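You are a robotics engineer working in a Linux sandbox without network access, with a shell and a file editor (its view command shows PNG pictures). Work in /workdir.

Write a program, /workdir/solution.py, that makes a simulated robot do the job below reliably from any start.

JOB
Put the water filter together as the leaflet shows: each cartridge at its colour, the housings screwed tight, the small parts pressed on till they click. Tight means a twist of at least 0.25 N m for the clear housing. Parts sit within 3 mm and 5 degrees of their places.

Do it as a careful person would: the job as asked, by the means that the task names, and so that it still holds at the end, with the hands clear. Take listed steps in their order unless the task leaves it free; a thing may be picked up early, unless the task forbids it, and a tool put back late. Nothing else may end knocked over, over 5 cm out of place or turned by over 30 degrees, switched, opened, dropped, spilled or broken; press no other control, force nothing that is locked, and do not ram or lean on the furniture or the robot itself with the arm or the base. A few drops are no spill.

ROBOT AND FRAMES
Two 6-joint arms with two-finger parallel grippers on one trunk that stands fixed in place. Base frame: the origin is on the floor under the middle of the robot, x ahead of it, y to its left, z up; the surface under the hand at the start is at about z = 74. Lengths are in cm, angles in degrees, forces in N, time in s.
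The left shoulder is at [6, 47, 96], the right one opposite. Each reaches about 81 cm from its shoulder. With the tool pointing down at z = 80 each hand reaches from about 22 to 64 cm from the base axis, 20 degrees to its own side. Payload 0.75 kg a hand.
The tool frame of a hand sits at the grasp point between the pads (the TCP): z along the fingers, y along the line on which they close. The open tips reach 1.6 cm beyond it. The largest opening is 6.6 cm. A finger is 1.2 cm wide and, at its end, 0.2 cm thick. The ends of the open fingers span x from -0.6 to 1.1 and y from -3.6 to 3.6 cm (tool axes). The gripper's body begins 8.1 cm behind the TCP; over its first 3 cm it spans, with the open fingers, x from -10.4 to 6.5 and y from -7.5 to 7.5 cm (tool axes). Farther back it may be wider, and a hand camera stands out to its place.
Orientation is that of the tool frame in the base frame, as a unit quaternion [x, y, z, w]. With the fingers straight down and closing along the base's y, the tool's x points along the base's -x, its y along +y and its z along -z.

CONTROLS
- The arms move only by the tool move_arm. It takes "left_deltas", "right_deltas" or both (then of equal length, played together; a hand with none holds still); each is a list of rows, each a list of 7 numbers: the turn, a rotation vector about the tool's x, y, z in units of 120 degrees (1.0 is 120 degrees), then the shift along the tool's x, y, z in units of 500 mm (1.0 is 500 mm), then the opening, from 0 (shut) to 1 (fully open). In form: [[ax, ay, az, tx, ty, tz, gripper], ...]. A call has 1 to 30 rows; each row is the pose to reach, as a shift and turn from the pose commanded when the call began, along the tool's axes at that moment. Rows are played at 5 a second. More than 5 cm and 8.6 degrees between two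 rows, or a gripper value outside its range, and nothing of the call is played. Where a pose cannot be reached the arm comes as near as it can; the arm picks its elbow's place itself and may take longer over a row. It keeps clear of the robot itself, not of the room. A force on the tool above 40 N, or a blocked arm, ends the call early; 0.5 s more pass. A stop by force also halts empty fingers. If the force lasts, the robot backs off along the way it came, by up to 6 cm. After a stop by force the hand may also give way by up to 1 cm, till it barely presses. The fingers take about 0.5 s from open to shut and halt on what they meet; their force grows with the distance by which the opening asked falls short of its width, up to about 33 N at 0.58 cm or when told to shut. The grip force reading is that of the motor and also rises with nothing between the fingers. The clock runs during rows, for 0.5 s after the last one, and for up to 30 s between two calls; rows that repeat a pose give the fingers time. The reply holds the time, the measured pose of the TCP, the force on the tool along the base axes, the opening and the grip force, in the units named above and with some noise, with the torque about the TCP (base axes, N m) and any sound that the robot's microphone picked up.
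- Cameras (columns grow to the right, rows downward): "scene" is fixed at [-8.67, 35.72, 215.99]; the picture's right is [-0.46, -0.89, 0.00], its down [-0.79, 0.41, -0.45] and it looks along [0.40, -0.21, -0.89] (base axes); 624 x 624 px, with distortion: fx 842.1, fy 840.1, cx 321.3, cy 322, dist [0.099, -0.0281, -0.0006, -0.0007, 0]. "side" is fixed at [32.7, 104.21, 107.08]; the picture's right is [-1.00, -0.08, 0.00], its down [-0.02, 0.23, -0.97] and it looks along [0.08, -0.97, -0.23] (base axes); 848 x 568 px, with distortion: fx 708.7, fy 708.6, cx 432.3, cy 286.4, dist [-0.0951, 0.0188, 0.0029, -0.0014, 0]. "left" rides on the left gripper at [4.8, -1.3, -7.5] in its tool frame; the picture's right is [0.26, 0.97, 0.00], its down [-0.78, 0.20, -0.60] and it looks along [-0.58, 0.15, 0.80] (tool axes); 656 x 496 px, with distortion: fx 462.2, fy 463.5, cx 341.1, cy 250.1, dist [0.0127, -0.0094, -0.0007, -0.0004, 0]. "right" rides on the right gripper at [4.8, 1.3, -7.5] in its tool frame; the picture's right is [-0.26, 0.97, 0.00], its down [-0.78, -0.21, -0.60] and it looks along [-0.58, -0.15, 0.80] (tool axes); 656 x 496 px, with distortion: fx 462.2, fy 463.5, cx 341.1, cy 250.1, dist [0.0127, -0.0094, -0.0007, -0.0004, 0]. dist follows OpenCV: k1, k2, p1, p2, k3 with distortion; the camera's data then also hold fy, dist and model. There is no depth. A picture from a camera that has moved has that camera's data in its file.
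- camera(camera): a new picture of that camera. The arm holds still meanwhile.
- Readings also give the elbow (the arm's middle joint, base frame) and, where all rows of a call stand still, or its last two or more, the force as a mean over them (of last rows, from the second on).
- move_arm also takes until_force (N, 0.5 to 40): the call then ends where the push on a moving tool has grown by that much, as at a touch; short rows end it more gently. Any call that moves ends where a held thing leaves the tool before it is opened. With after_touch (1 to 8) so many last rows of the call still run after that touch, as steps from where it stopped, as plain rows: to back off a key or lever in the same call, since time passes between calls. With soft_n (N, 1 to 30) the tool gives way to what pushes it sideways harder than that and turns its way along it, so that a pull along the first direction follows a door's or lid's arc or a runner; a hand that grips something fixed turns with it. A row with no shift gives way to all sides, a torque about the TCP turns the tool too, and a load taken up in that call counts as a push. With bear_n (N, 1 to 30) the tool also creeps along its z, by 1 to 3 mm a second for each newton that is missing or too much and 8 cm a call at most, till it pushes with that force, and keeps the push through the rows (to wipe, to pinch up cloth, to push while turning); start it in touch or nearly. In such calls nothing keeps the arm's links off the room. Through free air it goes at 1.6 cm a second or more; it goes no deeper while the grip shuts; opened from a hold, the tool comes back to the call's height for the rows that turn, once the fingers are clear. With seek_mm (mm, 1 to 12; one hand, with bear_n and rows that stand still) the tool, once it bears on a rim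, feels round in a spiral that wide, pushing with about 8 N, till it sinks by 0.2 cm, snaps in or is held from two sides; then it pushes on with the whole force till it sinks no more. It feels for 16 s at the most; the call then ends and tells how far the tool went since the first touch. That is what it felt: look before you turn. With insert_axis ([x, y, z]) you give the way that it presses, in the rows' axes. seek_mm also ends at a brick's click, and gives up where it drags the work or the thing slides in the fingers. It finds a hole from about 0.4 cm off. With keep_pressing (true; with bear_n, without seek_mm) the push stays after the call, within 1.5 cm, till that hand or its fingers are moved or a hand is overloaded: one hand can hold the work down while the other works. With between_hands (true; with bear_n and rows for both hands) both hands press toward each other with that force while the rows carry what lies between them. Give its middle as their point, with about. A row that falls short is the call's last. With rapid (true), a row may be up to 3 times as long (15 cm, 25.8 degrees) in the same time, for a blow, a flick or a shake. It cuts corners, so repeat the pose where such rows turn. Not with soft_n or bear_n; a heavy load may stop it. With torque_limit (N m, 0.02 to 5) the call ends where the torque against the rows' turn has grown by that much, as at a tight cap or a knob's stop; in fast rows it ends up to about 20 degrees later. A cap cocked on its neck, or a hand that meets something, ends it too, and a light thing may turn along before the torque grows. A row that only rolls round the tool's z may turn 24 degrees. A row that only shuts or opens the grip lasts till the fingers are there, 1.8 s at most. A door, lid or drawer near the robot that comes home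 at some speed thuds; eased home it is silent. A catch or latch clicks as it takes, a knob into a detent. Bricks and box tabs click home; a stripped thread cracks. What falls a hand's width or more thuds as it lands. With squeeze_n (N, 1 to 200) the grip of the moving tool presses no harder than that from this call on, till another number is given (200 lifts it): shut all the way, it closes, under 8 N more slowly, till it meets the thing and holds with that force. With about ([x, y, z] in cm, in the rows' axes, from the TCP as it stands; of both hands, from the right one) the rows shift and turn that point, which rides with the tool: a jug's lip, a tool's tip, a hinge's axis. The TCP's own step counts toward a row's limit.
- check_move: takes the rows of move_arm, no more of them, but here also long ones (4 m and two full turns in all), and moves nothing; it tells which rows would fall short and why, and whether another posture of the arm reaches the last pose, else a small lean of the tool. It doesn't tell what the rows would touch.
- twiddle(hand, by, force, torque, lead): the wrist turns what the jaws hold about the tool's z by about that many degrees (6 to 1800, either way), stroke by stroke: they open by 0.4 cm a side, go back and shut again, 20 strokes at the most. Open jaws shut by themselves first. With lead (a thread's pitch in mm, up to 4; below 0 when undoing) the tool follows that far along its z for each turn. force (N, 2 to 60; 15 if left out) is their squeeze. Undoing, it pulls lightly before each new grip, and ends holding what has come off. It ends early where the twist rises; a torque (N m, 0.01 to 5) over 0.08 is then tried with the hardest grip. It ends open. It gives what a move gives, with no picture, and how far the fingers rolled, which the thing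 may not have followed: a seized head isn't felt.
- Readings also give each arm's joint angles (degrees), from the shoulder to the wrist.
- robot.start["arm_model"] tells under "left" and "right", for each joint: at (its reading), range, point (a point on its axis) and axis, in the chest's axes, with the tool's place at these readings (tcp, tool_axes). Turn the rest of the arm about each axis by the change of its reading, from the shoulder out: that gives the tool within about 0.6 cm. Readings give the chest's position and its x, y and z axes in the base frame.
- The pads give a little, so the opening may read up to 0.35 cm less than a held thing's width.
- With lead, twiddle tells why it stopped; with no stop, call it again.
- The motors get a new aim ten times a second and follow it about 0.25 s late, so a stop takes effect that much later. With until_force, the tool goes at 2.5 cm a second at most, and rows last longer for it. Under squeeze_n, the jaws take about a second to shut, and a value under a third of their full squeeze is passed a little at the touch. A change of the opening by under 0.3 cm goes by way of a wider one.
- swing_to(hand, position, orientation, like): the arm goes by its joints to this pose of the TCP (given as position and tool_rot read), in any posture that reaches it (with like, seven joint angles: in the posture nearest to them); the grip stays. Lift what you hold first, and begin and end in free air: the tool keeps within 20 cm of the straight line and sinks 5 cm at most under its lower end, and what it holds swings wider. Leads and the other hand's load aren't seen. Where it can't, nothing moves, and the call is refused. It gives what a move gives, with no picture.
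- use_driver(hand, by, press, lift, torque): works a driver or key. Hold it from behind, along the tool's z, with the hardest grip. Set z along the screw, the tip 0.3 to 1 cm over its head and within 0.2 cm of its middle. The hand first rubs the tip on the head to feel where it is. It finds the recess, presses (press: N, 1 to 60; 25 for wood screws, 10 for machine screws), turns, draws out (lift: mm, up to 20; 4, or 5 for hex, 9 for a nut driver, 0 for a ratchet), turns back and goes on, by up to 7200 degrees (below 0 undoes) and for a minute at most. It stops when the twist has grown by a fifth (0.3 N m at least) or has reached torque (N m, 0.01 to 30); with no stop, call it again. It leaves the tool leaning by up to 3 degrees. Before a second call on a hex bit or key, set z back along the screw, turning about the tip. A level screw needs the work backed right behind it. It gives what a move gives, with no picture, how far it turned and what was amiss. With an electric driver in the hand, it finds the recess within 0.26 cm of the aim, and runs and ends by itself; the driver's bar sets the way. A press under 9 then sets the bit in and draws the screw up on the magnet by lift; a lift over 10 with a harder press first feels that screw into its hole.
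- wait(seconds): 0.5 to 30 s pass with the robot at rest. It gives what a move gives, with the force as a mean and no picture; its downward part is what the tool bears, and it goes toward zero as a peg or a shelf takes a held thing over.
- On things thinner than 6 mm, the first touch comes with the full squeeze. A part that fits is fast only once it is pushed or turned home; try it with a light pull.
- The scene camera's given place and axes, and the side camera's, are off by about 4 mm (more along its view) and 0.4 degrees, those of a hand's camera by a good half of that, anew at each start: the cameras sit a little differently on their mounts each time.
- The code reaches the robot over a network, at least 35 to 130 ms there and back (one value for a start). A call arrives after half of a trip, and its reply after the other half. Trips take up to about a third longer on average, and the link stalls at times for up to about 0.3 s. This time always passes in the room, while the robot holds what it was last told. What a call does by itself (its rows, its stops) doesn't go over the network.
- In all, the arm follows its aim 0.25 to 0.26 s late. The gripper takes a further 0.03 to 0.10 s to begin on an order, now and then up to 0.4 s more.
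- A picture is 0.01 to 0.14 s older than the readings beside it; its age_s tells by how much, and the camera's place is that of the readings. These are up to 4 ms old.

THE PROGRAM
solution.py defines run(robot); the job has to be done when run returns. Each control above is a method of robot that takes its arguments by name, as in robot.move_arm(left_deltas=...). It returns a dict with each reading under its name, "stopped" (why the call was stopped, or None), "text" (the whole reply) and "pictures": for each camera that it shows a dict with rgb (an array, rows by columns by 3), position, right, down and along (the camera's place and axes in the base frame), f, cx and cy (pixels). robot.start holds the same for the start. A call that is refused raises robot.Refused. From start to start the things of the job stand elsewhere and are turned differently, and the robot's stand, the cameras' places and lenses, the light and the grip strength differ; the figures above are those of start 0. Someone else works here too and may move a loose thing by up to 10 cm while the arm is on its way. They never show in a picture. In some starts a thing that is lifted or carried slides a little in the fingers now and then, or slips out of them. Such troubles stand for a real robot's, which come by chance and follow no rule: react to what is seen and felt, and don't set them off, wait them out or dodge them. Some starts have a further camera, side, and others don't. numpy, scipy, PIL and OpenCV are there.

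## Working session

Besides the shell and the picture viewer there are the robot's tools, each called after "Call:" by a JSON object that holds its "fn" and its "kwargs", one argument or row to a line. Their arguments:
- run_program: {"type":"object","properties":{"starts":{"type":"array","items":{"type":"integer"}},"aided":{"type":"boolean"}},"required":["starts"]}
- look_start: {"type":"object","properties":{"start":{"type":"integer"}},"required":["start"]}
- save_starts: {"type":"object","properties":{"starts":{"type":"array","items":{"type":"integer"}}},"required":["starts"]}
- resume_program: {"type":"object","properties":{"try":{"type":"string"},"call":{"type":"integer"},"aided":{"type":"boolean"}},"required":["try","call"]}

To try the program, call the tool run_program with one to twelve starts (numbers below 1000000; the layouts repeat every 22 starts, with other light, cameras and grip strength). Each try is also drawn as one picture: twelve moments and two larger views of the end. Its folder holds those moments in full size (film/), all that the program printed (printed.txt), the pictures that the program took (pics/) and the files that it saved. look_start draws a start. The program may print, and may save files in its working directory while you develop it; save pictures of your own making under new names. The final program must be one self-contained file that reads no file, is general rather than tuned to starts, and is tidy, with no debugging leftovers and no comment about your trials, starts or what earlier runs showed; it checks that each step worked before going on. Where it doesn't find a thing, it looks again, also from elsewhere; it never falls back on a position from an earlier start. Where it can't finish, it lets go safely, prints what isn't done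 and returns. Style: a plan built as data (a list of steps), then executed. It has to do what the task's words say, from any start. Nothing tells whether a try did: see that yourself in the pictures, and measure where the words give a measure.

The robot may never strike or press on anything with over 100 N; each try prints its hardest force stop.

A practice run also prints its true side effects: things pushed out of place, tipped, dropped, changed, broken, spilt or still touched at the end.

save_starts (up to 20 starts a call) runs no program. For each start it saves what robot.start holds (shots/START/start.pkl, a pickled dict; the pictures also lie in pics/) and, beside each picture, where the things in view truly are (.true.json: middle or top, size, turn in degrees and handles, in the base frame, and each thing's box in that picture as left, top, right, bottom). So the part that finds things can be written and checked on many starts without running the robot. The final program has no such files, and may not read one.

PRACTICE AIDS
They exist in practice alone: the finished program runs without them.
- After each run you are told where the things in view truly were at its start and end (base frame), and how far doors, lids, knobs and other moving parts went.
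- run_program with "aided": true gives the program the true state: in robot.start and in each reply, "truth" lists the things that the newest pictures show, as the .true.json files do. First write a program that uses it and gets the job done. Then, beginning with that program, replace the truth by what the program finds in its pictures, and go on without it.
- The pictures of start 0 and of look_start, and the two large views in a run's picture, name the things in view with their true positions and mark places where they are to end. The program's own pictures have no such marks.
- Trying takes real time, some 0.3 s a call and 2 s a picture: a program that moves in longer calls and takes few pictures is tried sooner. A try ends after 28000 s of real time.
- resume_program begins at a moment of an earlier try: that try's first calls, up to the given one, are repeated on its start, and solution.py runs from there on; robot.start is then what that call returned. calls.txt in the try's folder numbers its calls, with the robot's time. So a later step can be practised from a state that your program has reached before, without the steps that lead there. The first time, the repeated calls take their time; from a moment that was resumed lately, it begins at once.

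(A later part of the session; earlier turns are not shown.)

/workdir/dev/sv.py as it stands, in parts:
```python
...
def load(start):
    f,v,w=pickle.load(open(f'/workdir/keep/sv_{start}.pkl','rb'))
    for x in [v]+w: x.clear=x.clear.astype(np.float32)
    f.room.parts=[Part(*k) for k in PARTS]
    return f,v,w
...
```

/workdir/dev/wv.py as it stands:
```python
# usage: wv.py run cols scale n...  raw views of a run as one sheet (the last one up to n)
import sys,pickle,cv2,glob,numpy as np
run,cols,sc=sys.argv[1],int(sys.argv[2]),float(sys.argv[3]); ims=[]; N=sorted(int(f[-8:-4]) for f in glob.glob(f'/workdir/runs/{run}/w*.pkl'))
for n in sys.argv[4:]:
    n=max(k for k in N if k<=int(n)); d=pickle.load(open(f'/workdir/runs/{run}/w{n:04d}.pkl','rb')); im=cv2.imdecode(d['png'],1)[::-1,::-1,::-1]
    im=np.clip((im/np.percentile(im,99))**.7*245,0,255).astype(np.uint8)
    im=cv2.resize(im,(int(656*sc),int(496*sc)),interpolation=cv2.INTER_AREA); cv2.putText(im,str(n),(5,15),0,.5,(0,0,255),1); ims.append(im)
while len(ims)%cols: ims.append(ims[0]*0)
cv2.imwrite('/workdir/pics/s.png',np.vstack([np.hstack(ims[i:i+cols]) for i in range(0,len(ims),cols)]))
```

View /workdir/pics/s.png

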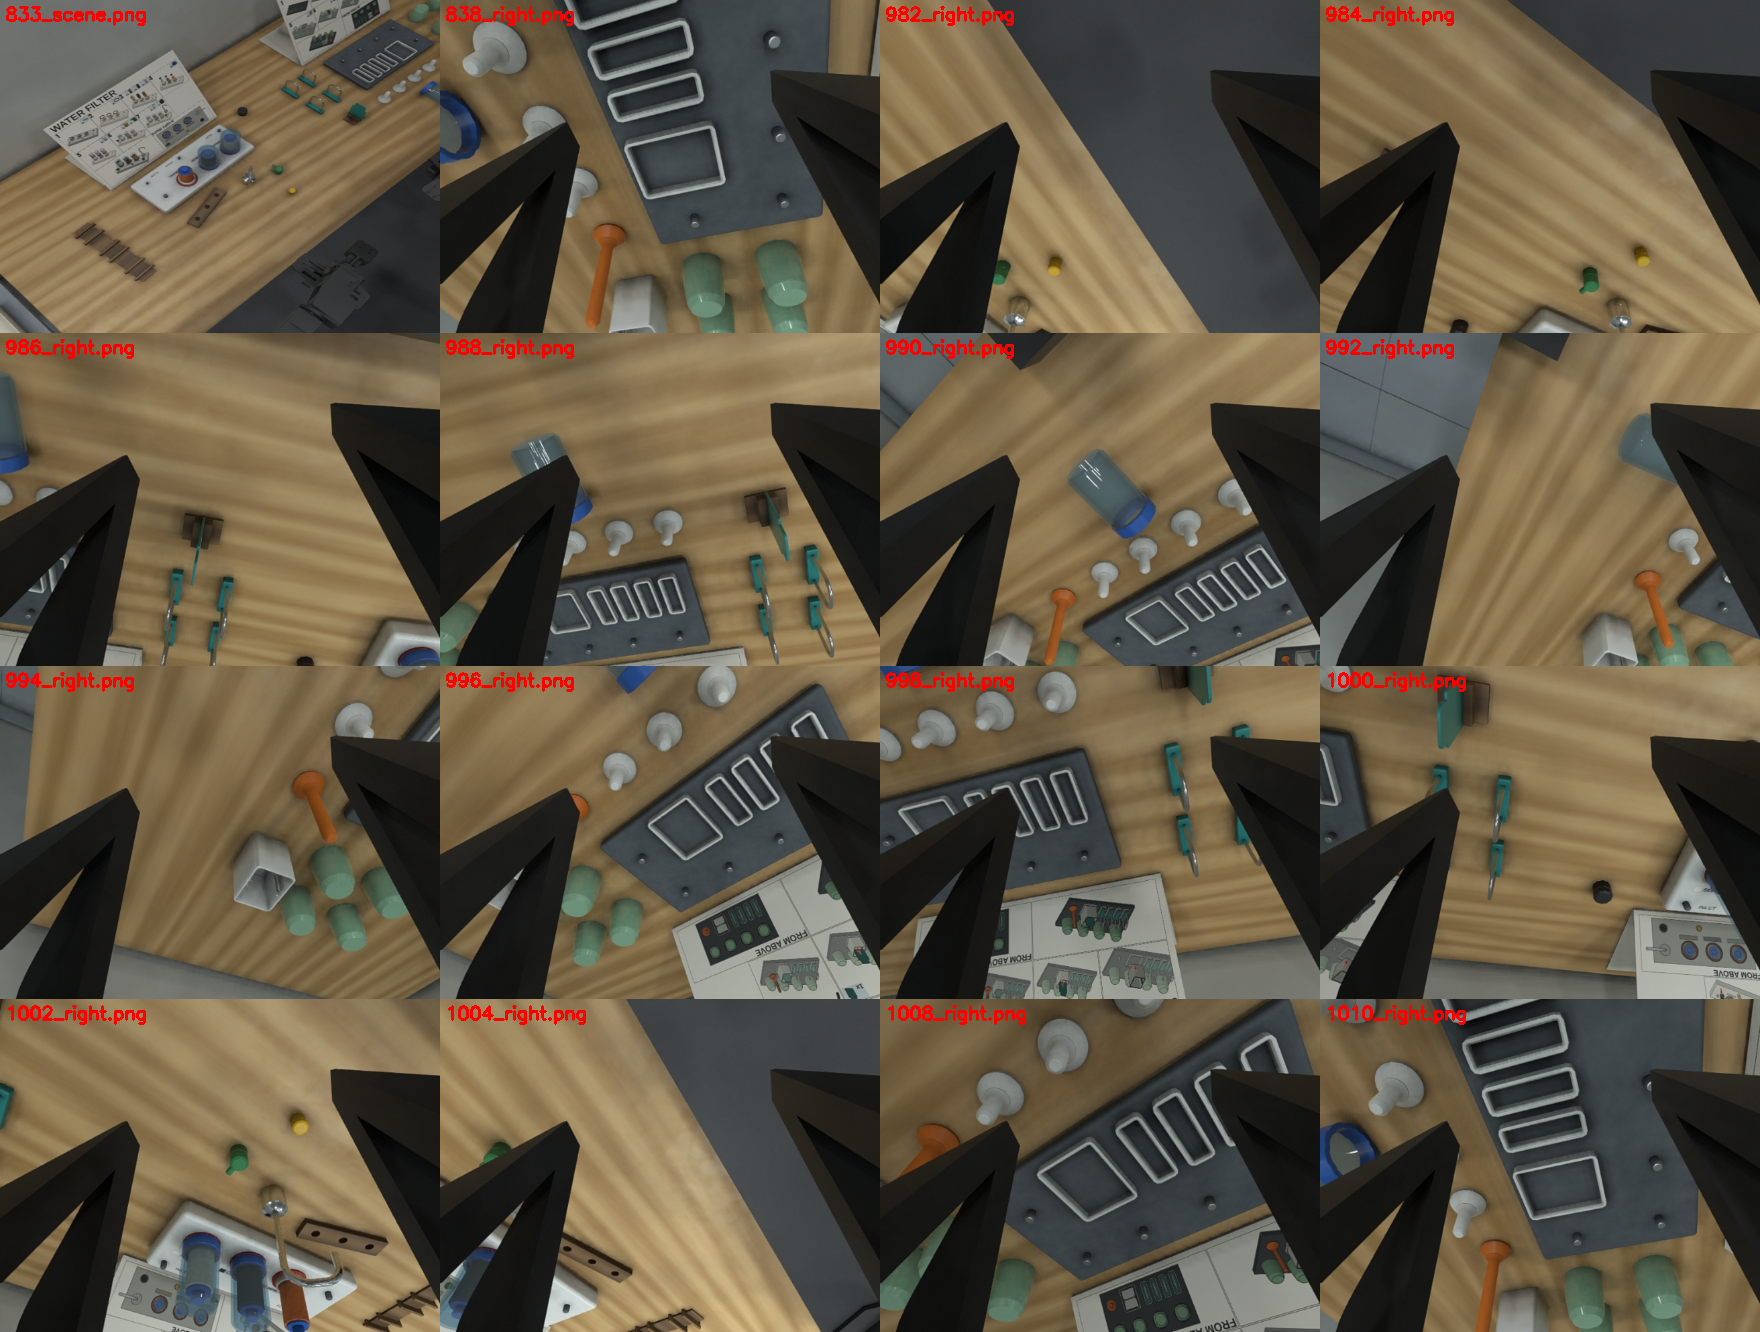

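```bash
cd /workdir && for s in 178 201; do echo "=== $s"; sed -n "/checkpoint.*elbow/,/checkpoint.*drain/p" runs/035_start$s/log.txt | cut -c1-190 | grep -v -E 'room to grasp|come to grasp|at grasp' | head -110; done
```

```text
=== 178
== checkpoint 845 t=1491.6 real=2487 ('elbow', 'green', (-15.0, -4.6), 180) mem=322 cpu=154
== checkpoint 845 t=1491.6 real=2487 ('elbow', 'green', (-15.0, -4.6), 180) mem=322 cpu=154
 845 pick green elbow [43.57 -7.65 74.07] right 1.80 26 10 11.57 False
 851 locate green elbow [-0.05 -0.07 0.03] [-0.00 -0.00 0.02] 0.60 0.67 1.00
 855 locate green elbow [-0.01 0.01 -0.04] [-0.00 -0.00 0.18] 0.64 0.68 1.00
 860 closed 2.25 2.34 [0.06 0.04 0.07] [0.02 0.04 0.11]
 862 in hand [-0.06 -0.02 0.08] [-0.15 0.00 -0.32] 0.56 1
 862 next stop 11.45 [33.50 -15.50 74.07] False
 866 in hand [0.02 0.01 -0.03] [0.13 0.00 0.26] 0.60 1
 869 set down [0.19 -0.02 -0.04] [0.20 1.00 7.80]
 872 pick green elbow [33.69 -15.52 74.07] right 2.30 55 150 6.37 True
 876 base [0.20 -0.26 -0.07] 0.30 0.56
 880 locate green elbow [0.04 0.01 -0.06] [-0.00 -0.00 -1.05] 0.61 0.62 1.00
 884 locate green elbow [-0.02 -0.00 0.03] [-0.00 -0.00 0.28] 0.65 0.58 1.00
 890 closed 2.28 2.34 [-0.00 0.05 0.10] [0.09 -0.32 -0.17]
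 892 in hand [-0.15 0.07 0.05] [2.61 -1.72 4.09] 0.68 1
 892 next stop 11.56 [44.00 -11.00 74.07] False
 896 in hand [0.01 -0.03 -0.02] [1.01 0.05 0.76] 0.68 1
 900 set down [-0.01 -0.17 0.00] [-1.10 -0.70 8.30]
 903 pick green elbow [43.99 -11.17 74.07] right 2.30 55 150 6.83 True
 907 locate green elbow [-0.02 0.03 -0.02] [-0.00 0.00 0.89] 0.68 0.68 1.00
 912 locate green elbow [-0.02 0.00 0.08] [-0.00 -0.00 0.97] 0.51 0.58 1.00
 918 closed 2.24 2.34 [0.04 0.14 0.16] [0.26 0.09 0.14]
 920 in hand [0.00 -0.02 0.06] [3.61 -0.93 2.12] 0.73 1
 920 next stop 12.24 [33.50 -15.50 74.07] False
 923 in hand [0.01 0.02 -0.01] [-0.16 0.00 -0.12] 0.67 1
 927 set down [-0.02 -0.14 -0.01] [0.80 1.20 7.90]
 930 pick green elbow [33.48 -15.64 74.07] right 2.30 55 150 6.90 True
 934 locate green elbow [-0.01 0.04 -0.08] [-0.00 -0.00 0.46] 0.66 0.69 1.00
 939 locate green elbow [-0.03 -0.00 0.08] [-0.00 -0.00 1.35] 0.50 0.61 1.00
 945 closed 2.25 2.34 [0.09 0.08 0.19] [0.16 0.03 0.09]
 947 in hand [0.01 0.03 -0.06] [3.05 -0.01 2.14] 0.64 1
 947 next stop 12.32 [44.00 -11.00 74.07] False
 950 in hand [0.02 -0.01 -0.03] [0.62 -0.00 0.43] 0.66 1
 953 set down [-0.01 -0.16 -0.01] [-3.90 -0.30 7.70]
 956 pick green elbow [43.99 -11.16 74.07] right 2.30 55 150 6.83 True
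 960 locate green elbow [-0.08 0.11 -0.03] [-0.00 0.00 0.30] 0.69 0.67 1.00
 965 locate green elbow [-0.01 0.01 0.08] [-0.00 -0.00 0.62] 0.51 0.57 1.00
 971 closed 2.26 2.34 [-0.05 0.03 0.02] [0.02 0.23 -0.01]
 973 in hand [0.05 -0.01 -0.00] [1.17 0.00 0.82] 0.69 1
 973 next stop 2.63 [66.08 -6.28 77.73] True
 976 in hand [0.00 0.02 0.01] [-0.57 -0.00 -0.40] 0.67 1
 982 offer [0.00 0.00 0.00] [-0.01 -0.07 0.46] 1.10 [-1.50 -0.20 3.10]
   [984 t=1765.5] heard: snap
 984 press 4 [-0.02 -0.06 -0.02] [7.20 5.90 6.60] snap
   [987 t=1770.0] heard: pop
 991 base [-0.05 -0.00 -0.02] -0.12 0.54
 991 seated green elbow [-0.03 0.01 0.00] [-0.00 0.00 -3.52] 0.74 0.64
 991 TROUBLE the green elbow sits amiss
 996 pick green elbow [65.99 -6.33 77.71] right 2.30 55 150 11.67 True
1000 locate green elbow [-0.01 -0.01 0.04] [-0.22 -0.22 0.05] 0.72 0.64 1.00
1004 locate green elbow [0.04 0.01 -0.02] [0.27 0.31 -0.97] 0.70 0.58 0.98
   [1010 t=1811.6] heard: snap
1010 closed 2.27 2.34 [0.10 0.14 0.38] [0.42 -0.33 -0.26]
   [1011 t=1813.2] heard: pop
1012 in hand [0.09 -0.01 0.00] [0.48 1.86 0.50] 0.63 1
1012 next stop 14.54 [44.00 -12.50 74.07] False
1014 TROUBLE something has been moved
1018 next stop 14.54 [44.00 -12.50 74.07] False
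1023 in hand [-0.67 -0.06 0.65] [8.79 -20.24 4.60] 0.61 2
1023 next stop 13.69 [44.00 -12.50 74.07] False
1026 in hand [-0.00 -0.01 0.00] [0.18 -0.01 0.24] 0.58 1
1029 set down [0.00 -0.22 0.02] [-3.40 -2.00 8.00]
1032 pick green elbow [44.00 -12.72 74.07] right 2.30 48 160 2.82 True
1036 base [-0.05 -0.14 -0.00] -0.13 0.53
1040 locate green elbow [0.00 -0.05 -0.01] [-0.00 0.00 -1.04] 0.66 0.69 1.00
1045 locate green elbow [0.00 0.01 0.03] [-0.00 0.00 0.14] 0.52 0.64 1.00
1050 closed 2.22 2.34 [-0.02 0.11 0.05] [0.16 0.24 0.05]
1052 in hand [0.05 0.00 -0.06] [0.60 0.00 0.55] 0.60 1
1052 next stop 0.91 [63.81 -7.13 77.71] True
1055 in hand [0.01 0.01 -0.02] [0.16 0.00 0.14] 0.57 1
1061 offer [0.00 0.00 0.00] [-0.02 -0.13 0.18] 1.10 [-6.10 -1.80 1.10]
   [1063 t=1899.8] heard: snap
1063 press 4 [0.03 -0.15 0.01] [-2.00 0.40 10.40] snap
1070 base [-0.01 -0.02 -0.01] 0.03 0.50
1070 seated green elbow [-0.05 0.00 0.05] [0.00 -0.00 0.04] 0.73 0.64
== checkpoint 1070 t=1908.7 real=3074 ('drain cap', 'yellow', (0.8, -4.8), 0) mem=322 cpu=256
=== 201
== checkpoint 722 t=1179.1 real=1998 ('elbow', 'green', (-15.0, -4.6), 180) mem=307 cpu=130
== checkpoint 722 t=1179.1 real=1998 ('elbow', 'green', (-15.0, -4.6), 180) mem=307 cpu=130
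 722 pick chrome spout [68.25 -11.68 73.86] right 5.40 48 120 2.64 False
 728 locate chrome spout [0.10 -0.12 -0.03] [0.00 0.00 -10.20] 0.59 0.42 1.00
 729 pick chrome spout [68.35 -11.81 73.84] right 5.40 61 130 3.57 False
 733 locate chrome spout [-0.01 -0.00 0.01] [0.00 0.00 -0.85] 0.57 0.42 1.00
 737 locate chrome spout [-0.07 -0.04 0.09] [0.00 0.00 0.83] 0.52 0.54 0.53
 743 closed 0.78 0.80 [0.02 0.10 0.09] [-0.07 0.05 0.25]
 745 in hand [-0.05 0.01 0.22] [0.00 0.00 0.00] 0.43 1
 745 next stop 0.82 [29.00 4.00 73.86] False
 749 in hand [0.06 -0.01 0.00] [0.00 0.00 0.00] 0.57 1
 754 set down [-0.03 -0.02 0.06] [-2.20 0.60 6.20]
 757 pick green elbow [37.97 12.83 73.86] left 1.80 41 340 9.82 False
 762 locate green elbow [-0.11 0.02 0.19] [0.00 0.00 0.08] 0.72 0.69 1.00
 766 locate green elbow [0.02 -0.01 0.01] [0.00 -0.00 -0.57] 0.69 0.65 1.00
 770 closed 2.23 2.34 [-0.10 0.03 0.03] [-0.23 0.23 -0.23]
 772 in hand [0.01 -0.00 0.04] [-0.00 0.00 -0.00] 0.57 1
 772 next stop 9.26 [39.50 -14.00 73.86] False
 775 in hand [0.04 0.00 -0.04] [-0.16 -0.46 0.13] 0.71 1
 778 set down [-0.00 -0.14 0.28] [0.20 -1.20 7.20]
 781 pick green elbow [39.50 -14.14 73.86] right 2.30 48 150 4.18 True
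 786 base [0.11 -0.13 -0.14] 0.06 0.49
 790 locate green elbow [-0.06 0.07 0.01] [-0.00 0.00 0.58] 0.59 0.66 1.00
 795 locate green elbow [-0.03 0.00 0.09] [-0.00 0.00 -0.09] 0.56 0.67 1.00
 799 closed 2.22 2.34 [-0.06 -0.08 -0.06] [0.13 0.82 0.11]
 801 in hand [0.06 0.01 0.01] [0.01 0.00 0.01] 0.55 1
 801 next stop 1.41 [64.06 -4.49 77.45] True
 804 in hand [-0.04 -0.01 0.05] [0.68 0.01 0.62] 0.53 1
 810 offer [0.00 0.00 0.00] [0.00 0.09 0.38] 1.10 [0.30 -0.20 2.00]
   [812 t=1387.8] heard: snap
 812 press 4 [-0.04 0.07 0.04] [4.70 3.60 6.40] snap
   [815 t=1391.5] heard: pop
 819 base [-0.07 0.01 -0.01] 0.03 0.51
 819 seated green elbow [-0.05 0.09 -0.01] [0.00 0.00 -2.18] 0.71 0.62
 819 TROUBLE the green elbow sits amiss
 824 pick green elbow [63.91 -4.52 77.42] right 2.30 55 160 5.02 True
 828 locate green elbow [0.01 -0.00 0.00] [-0.26 0.38 0.16] 0.70 0.61 1.00
 832 locate green elbow [-0.05 -0.06 0.09] [-0.37 -0.36 -0.45] 0.56 0.58 0.98
   [838 t=1428.8] heard: snap
 838 closed 2.26 2.34 [0.08 0.13 0.27] [0.12 -0.17 0.12]
 839 press 4 [-0.09 -0.13 0.07] [-0.70 0.60 9.50] snap
 846 base [-0.01 -0.02 0.01] -0.07 0.50
 846 seated green elbow [-0.02 0.05 0.00] [0.00 0.00 -2.56] 0.70 0.61
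== checkpoint 846 t=1439.7 real=2368 ('drain cap', 'yellow', (0.8, -4.8), 0) mem=307 cpu=225
```

```bash
cd /workdir && for s in 159 203; do echo "=== $s"; sed -n "/checkpoint.*elbow/,\$p" runs/035_start$s/log.txt | cut -c1-150 | grep -E 'pick|next stop|TROUBLE|heard|seated|checkpoint|too far|offer|found' | head -100; done
```

```text
=== 159
== checkpoint 787 t=1365.0 real=2324 ('elbow', 'green', (-15.0, -4.6), 180) mem=309 cpu=146
 787 too far 2.89 0.00 right (-15.00 -4.60) 61 [-3.00 0.00 0.00]
== checkpoint 811 t=1405.3 real=2385 ('elbow', 'green', (-15.0, -4.6), 180) mem=309 cpu=149
 811 pick green elbow [44.78 5.48 74.44] left 1.80 26 190 12.93 False
 828 next stop 12.89 [29.00 5.50 74.44] False
 838 pick green elbow [29.18 5.67 74.44] right 2.30 55 150 7.84 True
 854 next stop 13.12 [36.50 -5.00 74.44] False
 863 pick green elbow [36.65 -5.09 74.44] right 2.30 55 150 7.80 True
 880 next stop 13.16 [51.50 -23.00 74.44] False
 890 pick green elbow [51.57 -22.93 74.44] right 2.30 55 150 7.80 True
 906 next stop 12.99 [39.50 -18.50 74.44] False
 915 pick green elbow [39.46 -18.32 74.44] right 2.30 55 150 7.73 True
 930 next stop 13.14 [36.50 -5.00 74.44] False
 940 pick green elbow [36.73 -5.09 74.44] right 2.30 55 150 7.80 True
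 956 next stop 13.14 [51.50 -23.00 74.44] False
 966 pick green elbow [51.49 -22.75 74.44] right 2.30 55 150 7.80 True
 981 next stop 12.99 [39.50 -18.50 74.44] False
 990 pick green elbow [39.36 -18.38 74.44] right 2.30 55 150 7.73 True
1006 next stop 13.11 [36.50 -5.00 74.44] False
1016 TROUBLE the part does not get to its seat
1021 pick green elbow [36.63 -5.11 74.44] right 2.30 55 150 9.80 True
1037 next stop 3.01 [65.72 -3.53 78.03] True
1043 offer [0.00 0.00 0.00] [-0.01 0.03 0.40] 1.10 [-2.70 -2.70 1.60]
   [1045 t=1874.5] heard: snap | stops so far: 1
   [1048 t=1878.8] heard: pop | stops so far: 1
1052 seated green elbow [-0.04 0.08 0.05] [-0.00 0.00 -3.15] 0.67 0.58
1052 TROUBLE the green elbow sits amiss
1057 pick green elbow [65.59 -3.61 78.11] right 2.30 55 150 15.13 True
   [1069 t=1919.2] heard: snap | stops so far: 1
1077 seated green elbow [0.05 -0.03 0.09] [-0.00 0.00 -1.35] 0.51 0.53
== checkpoint 1077 t=1928.7 real=3103 ('drain cap', 'yellow', (0.8, -4.8), 0) mem=309 cpu=288
1077 too far 8.73 0.00 left (13.50 3.00) 26 [-6.00 0.00 0.00]
== checkpoint 1105 t=1970.7 real=3190 ('drain cap', 'yellow', (0.8, -4.8), 0) mem=309 cpu=292
1105 pick yellow drain cap [74.52 -21.30 74.44] right 1.70 48 20 18.63 False
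1118 next stop 13.46 [36.50 -5.00 74.44] False
1127 pick yellow drain cap [36.59 -5.03 74.44] left 1.70 55 110 8.28 True
1142 next stop 4.96 [62.19 13.32 78.06] True
1151 offer [0.00 0.00 0.00] [-0.01 0.02 0.53] 1.10 [-0.70 0.10 1.70]
   [1153 t=2047.0] heard: snap | stops so far: 1
1160 seated yellow drain cap [0.03 0.02 0.04] [-0.00 0.00 -0.00] 0.61 0.56
== checkpoint 1160 t=2058.9 real=3297 ('knob', 'black', (13.5, -4.0), 0) mem=309 cpu=302
== checkpoint 1160 t=2058.9 real=3297 ('knob', 'black', (13.5, -4.0), 0) mem=309 cpu=302
1160 pick black knob [35.50 15.80 74.44] left 1.50 26 200 0.10 True
1174 next stop 0.04 [58.92 25.58 78.05] True
1183 offer [0.00 0.00 0.00] [-0.02 0.07 0.31] 1.10 [-0.10 -0.40 1.90]
   [1185 t=2096.1] heard: snap | stops so far: 1
1192 seated black knob [-0.02 0.01 0.02] [-0.00 -0.00 -0.00] 0.66 0.69
== checkpoint 1192 t=2105.0 real=3353 ('spout', 'chrome', (13.5, 3.0), 0) mem=309 cpu=306
== checkpoint 1192 t=2105.0 real=3354 ('spout', 'chrome', (13.5, 3.0), 0) mem=309 cpu=307
1192 pick chrome spout [41.80 -30.40 74.44] right 5.40 41 90 6.35 False
1209 next stop 5.89 [36.50 -5.00 74.44] False
1220 pick chrome spout [36.50 -5.24 74.44] left 5.40 34 280 0.64 True
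1237 next stop 0.20 [51.97 24.26 78.09] True
1246 offer [0.00 0.00 0.00] [0.24 0.16 1.05] 1.10 [-3.00 1.80 8.90]
1252 offer [0.08 0.00 0.00] [0.13 0.03 0.21] 1.10 [0.40 0.40 0.40]
   [1254 t=2238.2] heard: snap | stops so far: 1
1261 seated chrome spout [0.04 -0.01 -0.10] [-0.00 0.00 0.48] 0.60 0.53
== checkpoint 1261 t=2249.5 real=3532 None mem=309 cpu=351
=== 203
== checkpoint 816 t=1420.3 real=2443 ('elbow', 'green', (-15.0, -4.6), 180) mem=315 cpu=156
 816 too far 2.69 0.00 right (-15.00 -4.60) 61 [-3.00 0.00 0.00]
== checkpoint 840 t=1460.8 real=2505 ('elbow', 'green', (-15.0, -4.6), 180) mem=315 cpu=160
 840 pick green elbow [44.60 5.48 74.51] right 1.80 26 340 10.97 False
 856 next stop 10.95 [36.50 -5.00 74.51] False
 865 pick green elbow [36.65 -5.10 74.51] right 2.30 55 150 5.88 True
 879 next stop 1.63 [65.14 -3.52 78.15] True
 889 offer [0.00 0.00 0.00] [0.09 0.16 1.19] 1.10 [-5.30 -2.70 7.10]
 896 offer [0.08 0.00 0.00] [0.19 0.08 1.08] 1.10 [-11.80 -8.30 8.80]
 901 offer [-0.07 0.07 0.00] [0.06 0.27 1.21] 1.10 [-5.00 -2.60 5.30]
 907 offer [0.01 -0.12 0.00] [0.35 -0.02 1.21] 1.10 [-1.10 -1.00 4.40]
 912 offer [0.08 0.11 0.00] [0.20 0.12 1.11] 1.10 [-9.70 -6.90 7.30]
 920 offer [-0.15 -0.03 0.00] [0.02 -0.01 0.75] 1.10 [-1.80 -1.60 1.40]
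   [922 t=1594.7] heard: snap | stops so far: 1
   [925 t=1598.5] heard: pop | stops so far: 1
 929 seated green elbow [-0.07 0.07 0.04] [-0.00 0.00 -4.06] 0.71 0.61
 929 TROUBLE the green elbow sits amiss
 934 pick green elbow [65.08 -3.55 78.17] right 2.30 55 150 11.40 True
   [946 t=1635.4] heard: snap | stops so far: 1
   [947 t=1636.9] heard: pop | stops so far: 1
 948 next stop 13.15 [36.50 -5.00 74.51] False
 950 TROUBLE something has been moved
 954 next stop 13.15 [36.50 -5.00 74.51] False
 959 next stop 12.97 [36.50 -5.00 74.51] False
 968 pick green elbow [36.55 -5.09 74.51] right 2.30 41 160 1.61 True
 988 next stop 0.22 [60.86 -4.93 78.14] True
 997 offer [0.00 0.00 0.00] [0.05 -0.01 0.59] 1.10 [-1.20 0.10 1.10]
   [999 t=1726.0] heard: snap | stops so far: 1
1006 seated green elbow [-0.02 0.00 0.04] [-0.00 0.00 0.49] 0.72 0.69
== checkpoint 1006 t=1735.3 real=2938 ('drain cap', 'yellow', (0.8, -4.8), 0) mem=315 cpu=224
1006 too far 9.70 0.00 left (13.50 3.00) 26 [-5.64 2.05 0.00]
1035 too far 1.92 0.00 left (13.50 -4.00) 26 [2.00 0.00 0.00]
1053 too far 4.69 0.00 left (13.50 3.00) 26 [-3.83 3.21 0.00]
== checkpoint 1075 t=1832.7 real=3139 ('drain cap', 'yellow', (0.8, -4.8), 0) mem=315 cpu=234
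1075 pick yellow drain cap [74.52 -21.13 74.51] right 1.70 48 20 16.73 False
1088 next stop 11.80 [29.00 5.50 74.51] False
1098 pick yellow drain cap [29.21 5.37 74.51] left 1.70 41 70 6.56 True
1112 next stop 6.10 [58.83 16.79 78.07] True
1120 offer [0.00 0.00 0.00] [0.02 0.03 0.59] 1.10 [-0.20 0.80 2.50]
1135 offer [0.08 0.00 0.00] [-0.23 0.03 0.19] 1.10 [-5.70 2.50 2.40]
1150 offer [-0.07 0.07 0.00] [-0.27 0.17 0.10] 1.10 [-7.00 2.90 1.00]
1155 TROUBLE a pose is out of reach
1159 next stop 6.11 [58.83 16.79 78.07] True
1169 offer [0.00 0.00 0.00] [0.03 -0.05 0.34] 1.10 [1.50 -0.10 0.80]
   [1171 t=1974.7] heard: snap | stops so far: 1
1178 seated yellow drain cap [0.02 0.04 0.08] [-0.00 -0.00 -0.00] 0.70 0.74
== checkpoint 1178 t=1990.6 real=3379 ('knob', 'black', (13.5, -4.0), 0) mem=315 cpu=250
== checkpoint 1178 t=1990.6 real=3379 ('knob', 'black', (13.5, -4.0), 0) mem=315 cpu=251
1178 pick black knob [35.15 15.80 74.51] left 1.50 26 60 0.16 True
1191 next stop 0.07 [57.10 29.38 78.05] True
1201 offer [0.00 0.00 0.00] [0.35 -0.16 1.31] 1.10 [-5.30 1.90 10.50]
1210 offer [0.08 0.00 0.00] [-0.01 0.04 0.28] 1.10 [-2.70 0.50 1.70]
   [1212 t=2042.3] heard: snap | stops so far: 1
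1219 seated black knob [-0.01 0.00 0.06] [-0.00 -0.00 -0.00] 0.68 0.73
== checkpoint 1219 t=2053.1 real=3459 ('spout', 'chrome', (13.5, 3.0), 0) mem=315 cpu=255
== checkpoint 1219 t=2053.1 real=3460 ('spout', 'chrome', (13.5, 3.0), 0) mem=315 cpu=256
1219 pick chrome spout [41.80 -30.75 74.51] right 5.40 41 90 6.38 False
1236 next stop 5.92 [36.50 -5.00 74.51] False
1246 pick chrome spout [36.64 -5.19 74.51] left 5.40 34 280 0.67 True
1263 next stop 0.24 [50.08 28.88 78.09] True
1270 offer [0.00 0.00 0.00] [0.02 -0.02 0.34] 1.10 [0.50 -0.40 0.20]
   [1272 t=2178.9] heard: snap | stops so far: 1
1279 seated chrome spout [0.02 -0.04 -0.11] [-0.00 0.00 1.40] 0.60 0.51
== checkpoint 1279 t=2190.0 real=3632 None mem=315 cpu=304
```

```bash
cd /workdir && for s in 178 222 181; do echo "=== $s"; grep -B7 -A5 -E 'TROUBLE (the arm|there is no clear)' runs/035_start$s/log.txt | cut -c1-170; done
```

```text
=== 178
1344 locate chrome spout [0.06 -0.07 -0.11] [-0.00 0.00 7.57] 0.48 0.49 0.48
1344 pick chrome spout [46.56 1.00 74.12] left 5.40 61 140 4.40 True
   [1345 t=2382.4] stops so far: 1
   [1347 t=2386.8] stops so far: 1
1348 locate chrome spout [-0.04 0.05 0.10] [-0.00 -0.00 -8.08] 0.63 0.51 1.00
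1349 room to grasp 0.35
   [1350 t=2393.2] stops so far: 1
1350 TROUBLE there is no clear way
   [1351 t=2394.6] stops so far: 1
   [1352 t=2395.6] stops so far: 1
   [1353 t=2397.0] stops so far: 1
   [1354 t=2400.3] stops so far: 1
1355 pick chrome spout [46.53 1.04 74.22] left 5.40 48 250 2.79 True
=== 222
 138 room to grasp 2.45
 140 come to grasp [-0.05 -0.03 -0.10] [-0.04 -0.15 -0.09]
 141 at grasp [-0.05 -0.03 -0.10] [-0.04 -0.15 -0.09] [-1.90 6.30 1.30] 1.00
 142 closed 5.66 5.86 [-0.04 0.02 -0.12] [0.06 -0.01 0.01]
 144 in hand [-0.54 0.00 0.15] [0.96 0.25 -0.50] 0.78 1
 144 next stop 0.00 [57.47 13.64 77.80] True
   [145 t=234.2] heard: thud | stopped in row 11 (left hand): the held thing left the tool; the commanded pose is now the measured one
 145 TROUBLE the arm was stopped
 151 found red seal 0.31 ([40.40 -9.75 75.66] [0.00 0.00 1.00] 0.00)
 151 pick red seal [40.40 -9.75 75.66] left 0.19 48 350 4.06 True
 155 any slant 0.29 0.87
 155 locate red seal [0.02 0.47 0.18] [40.75 9.27 -139.86] 0.87 0.93 1.00
 156 pick red seal [40.42 -9.28 75.84] left 0.19 34 40 1.55 True
=== 181
 886 at grasp [-0.04 -0.06 0.00] [-0.24 -0.35 -0.02] [-0.60 -0.10 0.90] 0.84
   [887 t=1584.7] stops so far: 1
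 887 closed 2.25 2.34 [-0.06 -0.02 0.04] [-0.12 -0.32 -0.04]
   [888 t=1586.3] stops so far: 1
 889 in hand [0.02 0.02 -0.07] [0.84 0.00 0.59] 0.62 1
 889 next stop 0.54 [64.53 -3.45 78.04] True
   [890 t=1589.9] stops so far: 1 | stopped in row 8 (right hand): the held thing left the tool; the commanded pose is now the measured one
 890 TROUBLE the arm was stopped
   [891 t=1591.0] stops so far: 1
   [892 t=1592.0] stops so far: 1
   [893 t=1593.5] stops so far: 1
   [894 t=1598.4] stops so far: 1
   [895 t=1599.2] stops so far: 1
```

```bash
cd /workdir && for s in 178 159 203 181 156 157 179 201 222; do echo "=== $s"; grep -m1 -B9 -A2 -E 'stops so far: 1' runs/035_start$s/log.txt | cut -c1-250; done
```

```text
=== 178
1085 pull 1.50 [0.00 0.14 0.17] [-1.27 2.33 -0.17] 2.05 [-19.90 -1.50 3.40] 0.71
1092 base [-0.10 -0.05 0.12] -0.23 0.52
1092 too far 10.42 0.00 left (13.50 -4.00) 34 [-3.00 5.20 0.00]
1099 pull 0.30 [0.11 0.06 0.15] [-1.81 0.17 0.83] 0.42 [11.00 -13.90 -1.20] 0.65
1100 pull 0.90 [0.32 0.18 0.15] [-2.96 0.37 1.70] 1.11 [11.00 -15.80 -0.80] 0.66
1101 pull 1.50 [0.41 0.24 0.18] [-3.90 0.36 2.66] 1.74 [8.00 -17.50 2.80] 0.71
1102 pull 2.10 [0.50 0.29 0.16] [-4.16 0.45 3.09] 2.36 [10.30 -18.30 1.70] 0.71
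1103 pull 2.70 [0.54 0.31 0.18] [-4.17 0.40 3.24] 2.88 [9.40 -18.00 1.50] 0.71
1104 pull 3.30 [0.60 0.35 0.16] [-4.08 0.34 3.34] 3.42 [9.50 -18.90 2.00] 0.71
   [1105 t=1963.3] stops so far: 1 | stopped in row 1 (left hand): the arm was blocked; the commanded pose is now the measured one
1105 pull 3.90 [0.70 0.40 0.09] [-4.01 0.24 3.19] 3.50 [-2.90 1.70 -1.10] 0.71
   [1106 t=1964.3] stops so far: 1
=== 159
   [780 t=1355.3] stopped in row 3 (left hand): the torque grew by the amount asked; the commanded pose is now the measured one
 780 stroke False 2 [-0.19 0.02 -0.31] [59.11 16.36 85.64] [3.00 -0.10 -4.80] [-0.38 0.10 -0.30] 5.46
 787 base [-0.10 0.03 0.00] 0.42 0.61
 787 seated clear housing [-0.02 -0.02 0.04] [-0.69 0.15 -0.00] 0.65 0.52
== checkpoint 787 t=1365.0 real=2324 ('elbow', 'green', (-15.0, -4.6), 180) mem=309 cpu=146
 787 too far 2.89 0.00 right (-15.00 -4.60) 61 [-3.00 0.00 0.00]
 793 base [0.14 -0.03 0.05] -0.34 0.64
 802 pull 0.30 [0.00 0.06 -0.04] [0.55 0.15 -0.56] 0.13 [9.30 -2.60 0.40] 0.97
 803 pull 0.90 [0.00 0.23 -0.04] [0.27 0.69 -0.98] 0.68 [15.90 -2.90 1.00] 0.97
   [804 t=1394.8] stops so far: 1 | stopped in row 2 (right hand): the arm was blocked; the commanded pose is now the measured one
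 804 pull 1.50 [0.00 0.26 -0.05] [0.77 0.42 -1.20] 1.21 [-2.60 -0.30 1.50] 0.97
   [805 t=1395.8] stops so far: 1
=== 203
   [809 t=1409.3] stopped in row 3 (left hand): the torque grew by the amount asked; the commanded pose is now the measured one
 809 stroke False 1 [-0.14 0.01 -0.27] [59.04 16.57 85.70] [2.30 0.70 -4.80] [-0.22 -0.01 -0.31] 5.49
 816 base [0.01 -0.01 -0.00] 0.01 0.55
 816 seated clear housing [-0.04 0.04 0.02] [-0.01 0.21 0.00] 0.54 0.46
== checkpoint 816 t=1420.3 real=2443 ('elbow', 'green', (-15.0, -4.6), 180) mem=315 cpu=156
 816 too far 2.69 0.00 right (-15.00 -4.60) 61 [-3.00 0.00 0.00]
 822 base [-0.04 0.08 0.02] 0.15 0.63
 831 pull 0.30 [0.00 0.19 -0.08] [0.42 0.32 -0.56] 0.21 [12.90 -0.60 -0.10] 0.95
 832 pull 0.90 [0.00 0.33 -0.06] [0.61 0.39 -0.91] 0.79 [15.40 -1.30 0.10] 0.95
   [833 t=1450.4] stops so far: 1 | stopped in row 2 (right hand): the arm was blocked; the commanded pose is now the measured one
 833 pull 1.50 [0.00 0.41 -0.08] [0.80 0.18 -1.28] 1.41 [1.20 2.80 2.20] 0.96
   [834 t=1451.4] stops so far: 1
=== 181
   [819 t=1454.9] stopped in row 3 (left hand): the torque grew by the amount asked; the commanded pose is now the measured one
 819 stroke False 2 [-0.18 0.01 -0.32] [58.77 16.77 85.62] [1.00 -0.10 -4.80] [-0.36 0.02 -0.47] 5.48
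 826 base [-0.00 0.01 0.02] -0.02 0.59
 826 seated clear housing [-0.06 0.00 0.04] [-0.68 -0.13 -0.00] 0.63 0.50
== checkpoint 826 t=1465.8 real=2437 ('elbow', 'green', (-15.0, -4.6), 180) mem=310 cpu=174
 826 too far 2.09 0.00 right (-15.00 -4.60) 61 [-2.00 0.00 0.00]
 832 base [0.03 -0.06 0.04] -0.05 0.61
 841 pull 0.30 [0.00 0.21 -0.06] [0.55 0.36 -0.73] 0.29 [14.10 1.40 -1.20] 0.94
 842 pull 0.90 [0.00 0.36 -0.04] [0.76 0.58 -0.93] 0.93 [15.10 -3.30 -1.50] 0.95
   [843 t=1496.3] stops so far: 1 | stopped in row 2 (right hand): the arm was blocked; the commanded pose is now the measured one
 843 pull 1.50 [0.00 0.37 -0.06] [0.99 0.29 -1.13] 1.49 [-0.40 1.30 0.80] 0.95
   [844 t=1497.3] stops so far: 1
=== 156
 891 pull 0.90 [0.42 0.24 0.04] [-2.05 0.19 1.59] 1.23 [11.70 -15.10 -0.50] 0.68
 892 pull 1.50 [0.53 0.30 0.06] [-2.65 0.27 2.68] 1.76 [10.00 -18.70 1.30] 0.68
 893 pull 2.10 [0.58 0.33 0.06] [-2.71 0.13 2.84] 2.23 [8.90 -17.90 1.60] 0.69
   [894 t=1527.2] stopped in row 2 (left hand): the held thing left the tool; the commanded pose is now the measured one
 894 pull 2.70 [-1.20 -0.69 0.05] [-3.34 -0.45 0.42] 5.06 [-2.60 2.70 5.60] 0.00
 901 base [-0.01 -2.30 -0.10] -4.29 0.45
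 901 too far 5.62 0.00 left (13.50 -4.00) 10 [-3.00 5.20 0.00]
 912 pull 0.30 [0.52 0.30 0.05] [-1.47 -0.11 0.68] 0.21 [11.60 -16.60 -0.90] 0.70
 913 pull 0.90 [0.67 0.38 0.04] [-3.00 -0.45 1.17] 1.04 [10.30 -19.50 -0.30] 0.70
   [914 t=1560.3] stops so far: 1 | stopped in row 2 (left hand): the arm was blocked; the commanded pose is now the measured one
 914 pull 1.50 [0.73 0.42 0.02] [-3.89 -0.37 1.69] 1.67 [-4.00 0.70 2.70] 0.70
   [915 t=1561.3] stops so far: 1
=== 157
=== 179
=== 201
=== 222
 876 pull 0.90 [0.36 0.21 0.11] [-1.88 -0.12 1.58] 0.95 [10.00 -14.30 -0.70] 0.65
 877 pull 1.50 [0.51 0.29 0.12] [-2.47 -0.10 2.15] 1.63 [8.70 -17.20 0.50] 0.65
 878 pull 2.10 [0.58 0.33 0.13] [-2.67 -0.02 2.68] 2.18 [9.80 -18.30 0.60] 0.65
 879 pull 2.70 [0.66 0.38 0.12] [-2.67 -0.07 2.89] 2.73 [9.20 -17.90 1.10] 0.65
 880 pull 3.30 [0.72 0.41 0.14] [-2.65 -0.13 3.05] 3.19 [9.20 -19.30 1.10] 0.65
 881 pull 3.90 [0.79 0.46 0.14] [-2.65 -0.22 3.27] 3.72 [8.70 -18.70 0.70] 0.65
 882 pull 4.50 [0.84 0.49 0.16] [-2.66 -0.28 3.43] 4.27 [8.30 -19.10 0.70] 0.66
 883 pull 5.10 [0.85 0.49 0.14] [-2.43 -0.02 3.41] 4.83 [7.20 -19.10 1.80] 0.66
 884 pull 5.70 [0.90 0.52 0.16] [-2.36 0.07 3.60] 5.30 [8.60 -18.90 1.20] 0.66
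   [885 t=1473.0] stops so far: 1 | stopped in row 2 (left hand): the arm was blocked; the commanded pose is now the measured one
 885 pull 6.30 [1.03 0.60 0.09] [-2.44 -0.26 3.68] 5.81 [-2.90 0.20 -1.30] 0.66
   [886 t=1473.9] stops so far: 1
```

```bash
cd /workdir && cat > dev/calls.py <<'E'
# usage: calls.py run hand first last -- the readings of a range of calls
import sys,pickle,numpy as np
np.set_printoptions(precision=2,suppress=True,linewidth=200)
def calls(run):
    f=open(f'/workdir/runs/{run}/calls.pkl','rb'); out=[]
    while True:
        try: out.append(pickle.load(f))
        except EOFError: return out
if __name__=='__main__':
    C=calls(sys.argv[1]); h=sys.argv[2]
    for n in range(int(sys.argv[3]),int(sys.argv[4])+1):
        name,kw,o=C[n]
        if name=='camera': print(n,'camera',kw); continue
        print(n,name,len(kw.get(h+'_deltas',[])),np.array(o[h+'_position']),np.array(o[h+'_contact_force']),o[h+'_opening'],o.get('heard',''),o['stopped'] or '')
E
python dev/calls.py 035_start178 right 980 1024; python dev/calls.py 035_start203 right 940 956; python dev/wv.py 035_start178 3 0.9 976 1000 1004 1009 1012 1023
```

```text
980 move_arm 2 [65.87 -7.41 82.59] [-2.2 -0.5 -0.4] 2.26  
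981 move_arm 2 [65.86 -7.39 82.59] [0.3 0.5 1.3] 2.26  
982 move_arm 6 [65.91 -7.33 81.6 ] [-1.5 -0.2  3.1] 2.26  
983 move_arm 3 [65.89 -7.31 81.22] [-2.6 -0.3  3.1] 2.26  
984 move_arm 4 [65.9  -7.28 81.13] [7.2 5.9 6.6] 2.26 snap 
985 move_arm 3 [65.91 -7.27 81.12] [5.9 4.9 6.7] 2.26  
986 move_arm 1 [65.89 -7.21 81.21] [-0.9 -0.1  0.6] 3.52  
987 move_arm 5 [ 64.38 -10.27  82.86] [ 6.8  2.4 -1.4] 3.52 pop 
988 move_arm 6 [ 60.25 -17.12  85.42] [-0.2  1.  -2.2] 6.62  
989 camera {'camera': 'right'}
990 move_arm 10 [51.58 -9.01 91.73] [ 0.7  0.6 -2.4] 6.62  
991 camera {'camera': 'right'}
992 move_arm 4 [51.45 -9.1  91.43] [3.4 2.6 1.2] 6.62  
993 move_arm 1 [51.44 -9.11 91.39] [2.4 1.9 0.1] 6.62  
994 move_arm 5 [50.69 -9.51 95.38] [ 1.4  0.4 -1.7] 6.62  
995 move_arm 14 [  8.77 -20.06 101.07] [0.6 3.  2. ] 6.62  
996 camera {'camera': 'scene'}
997 move_arm 14 [51.71 -9.53 91.67] [-4.7 -4.7 -0.4] 6.62  
998 camera {'camera': 'right'}
999 move_arm 10 [ 60.33 -17.52  85.41] [1.6 1.3 1.4] 6.62  
1000 camera {'camera': 'right'}
1001 camera {'camera': 'scene'}
1002 move_arm 1 [ 60.27 -17.43  85.33] [1.3 0.6 1.2] 4.68  
1003 move_arm 14 [ 63.78 -10.2   83.12] [-4.4 -0.8  1.8] 4.68  
1004 camera {'camera': 'right'}
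1005 move_arm 2 [64.36 -9.76 82.55] [-3.9 -2.9  0.9] 4.68  
1006 move_arm 6 [65.74 -7.7  80.8 ] [-5.6 -2.2  2.4] 4.68  
1007 move_arm 2 [65.74 -7.51 80.85] [-5.1 -2.9  1.6] 4.68  
1008 move_arm 2 [65.69 -7.47 80.63] [-5.9 -2.2  2.8] 4.68  
1009 camera {'camera': 'right'}
1010 move_arm 1 [65.7  -7.4  80.73] [-6.4 -4.1  4.6] 2.27 snap 
1011 move_arm 5 [65.16 -7.67 80.79] [ 17.9  11.3 -10.5] 2.24 pop 
1012 camera {'camera': 'right'}
1013 move_arm 19 [ 44.77 -13.37  81.57] [ 6.4  1.6 -1.9] 2.26  
1014 camera {'camera': 'scene'}
1015 move_arm 3 [ 44.65 -13.56  81.15] [ 2.6  1.5 -1. ] 2.26  
1016 move_arm 3 [ 44.79 -13.53  84.04] [ 4.7  2.6 -2.6] 2.26  
1017 move_arm 15 [  8.77 -20.11 101.02] [-0.2  2.   1.1] 2.26  
1018 camera {'camera': 'scene'}
1019 move_arm 15 [ 44.97 -13.87  81.45] [-3.1 -1.   1.5] 2.26  
1020 camera {'camera': 'scene'}
1021 camera {'camera': 'right'}
1022 move_arm 2 [ 44.94 -14.04  83.39] [ 4.3  1.4 -2.7] 2.26  
1023 camera {'camera': 'right'}
1024 move_arm 5 [ 44.66 -13.2   81.73] [-5.5 -3.1  1.3] 2.26  
940 move_arm 1 [ 61.11 -11.17  81.21] [-1.2 -1.1  0.5] 4.72  
941 move_arm 13 [62.2  -6.73 83.12] [-3.9 -2.   2.2] 4.72  
942 camera {'camera': 'right'}
943 move_arm 2 [62.85 -6.27 82.59] [-4.3 -2.2  2.3] 4.72  
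944 move_arm 6 [64.26 -4.35 80.69] [-1.4 -1.1  0.9] 4.72  
945 camera {'camera': 'right'}
946 move_arm 1 [64.25 -4.3  80.7 ] [-0.5  0.2  1.3] 2.27 snap 
947 move_arm 5 [63.86 -4.52 80.82] [18.4 10.5 -9.9] 2.26 pop 
948 camera {'camera': 'right'}
949 move_arm 29 [36.72 -5.7  82.07] [ 0.5 -0.2  1.1] 2.27  
950 camera {'camera': 'scene'}
951 move_arm 1 [36.7  -5.75 81.9 ] [-1.5 -0.4  0.5] 2.27  
952 move_arm 3 [36.84 -5.7  84.58] [ 0.3  0.2 -3. ] 2.27  
953 move_arm 15 [  8.97 -20.42 100.85] [0.4 2.7 0.3] 2.27  
954 camera {'camera': 'scene'}
955 move_arm 15 [37.03 -5.95 82.05] [-1.9 -1.4  1. ] 2.27  
956 camera {'camera': 'scene'}
```

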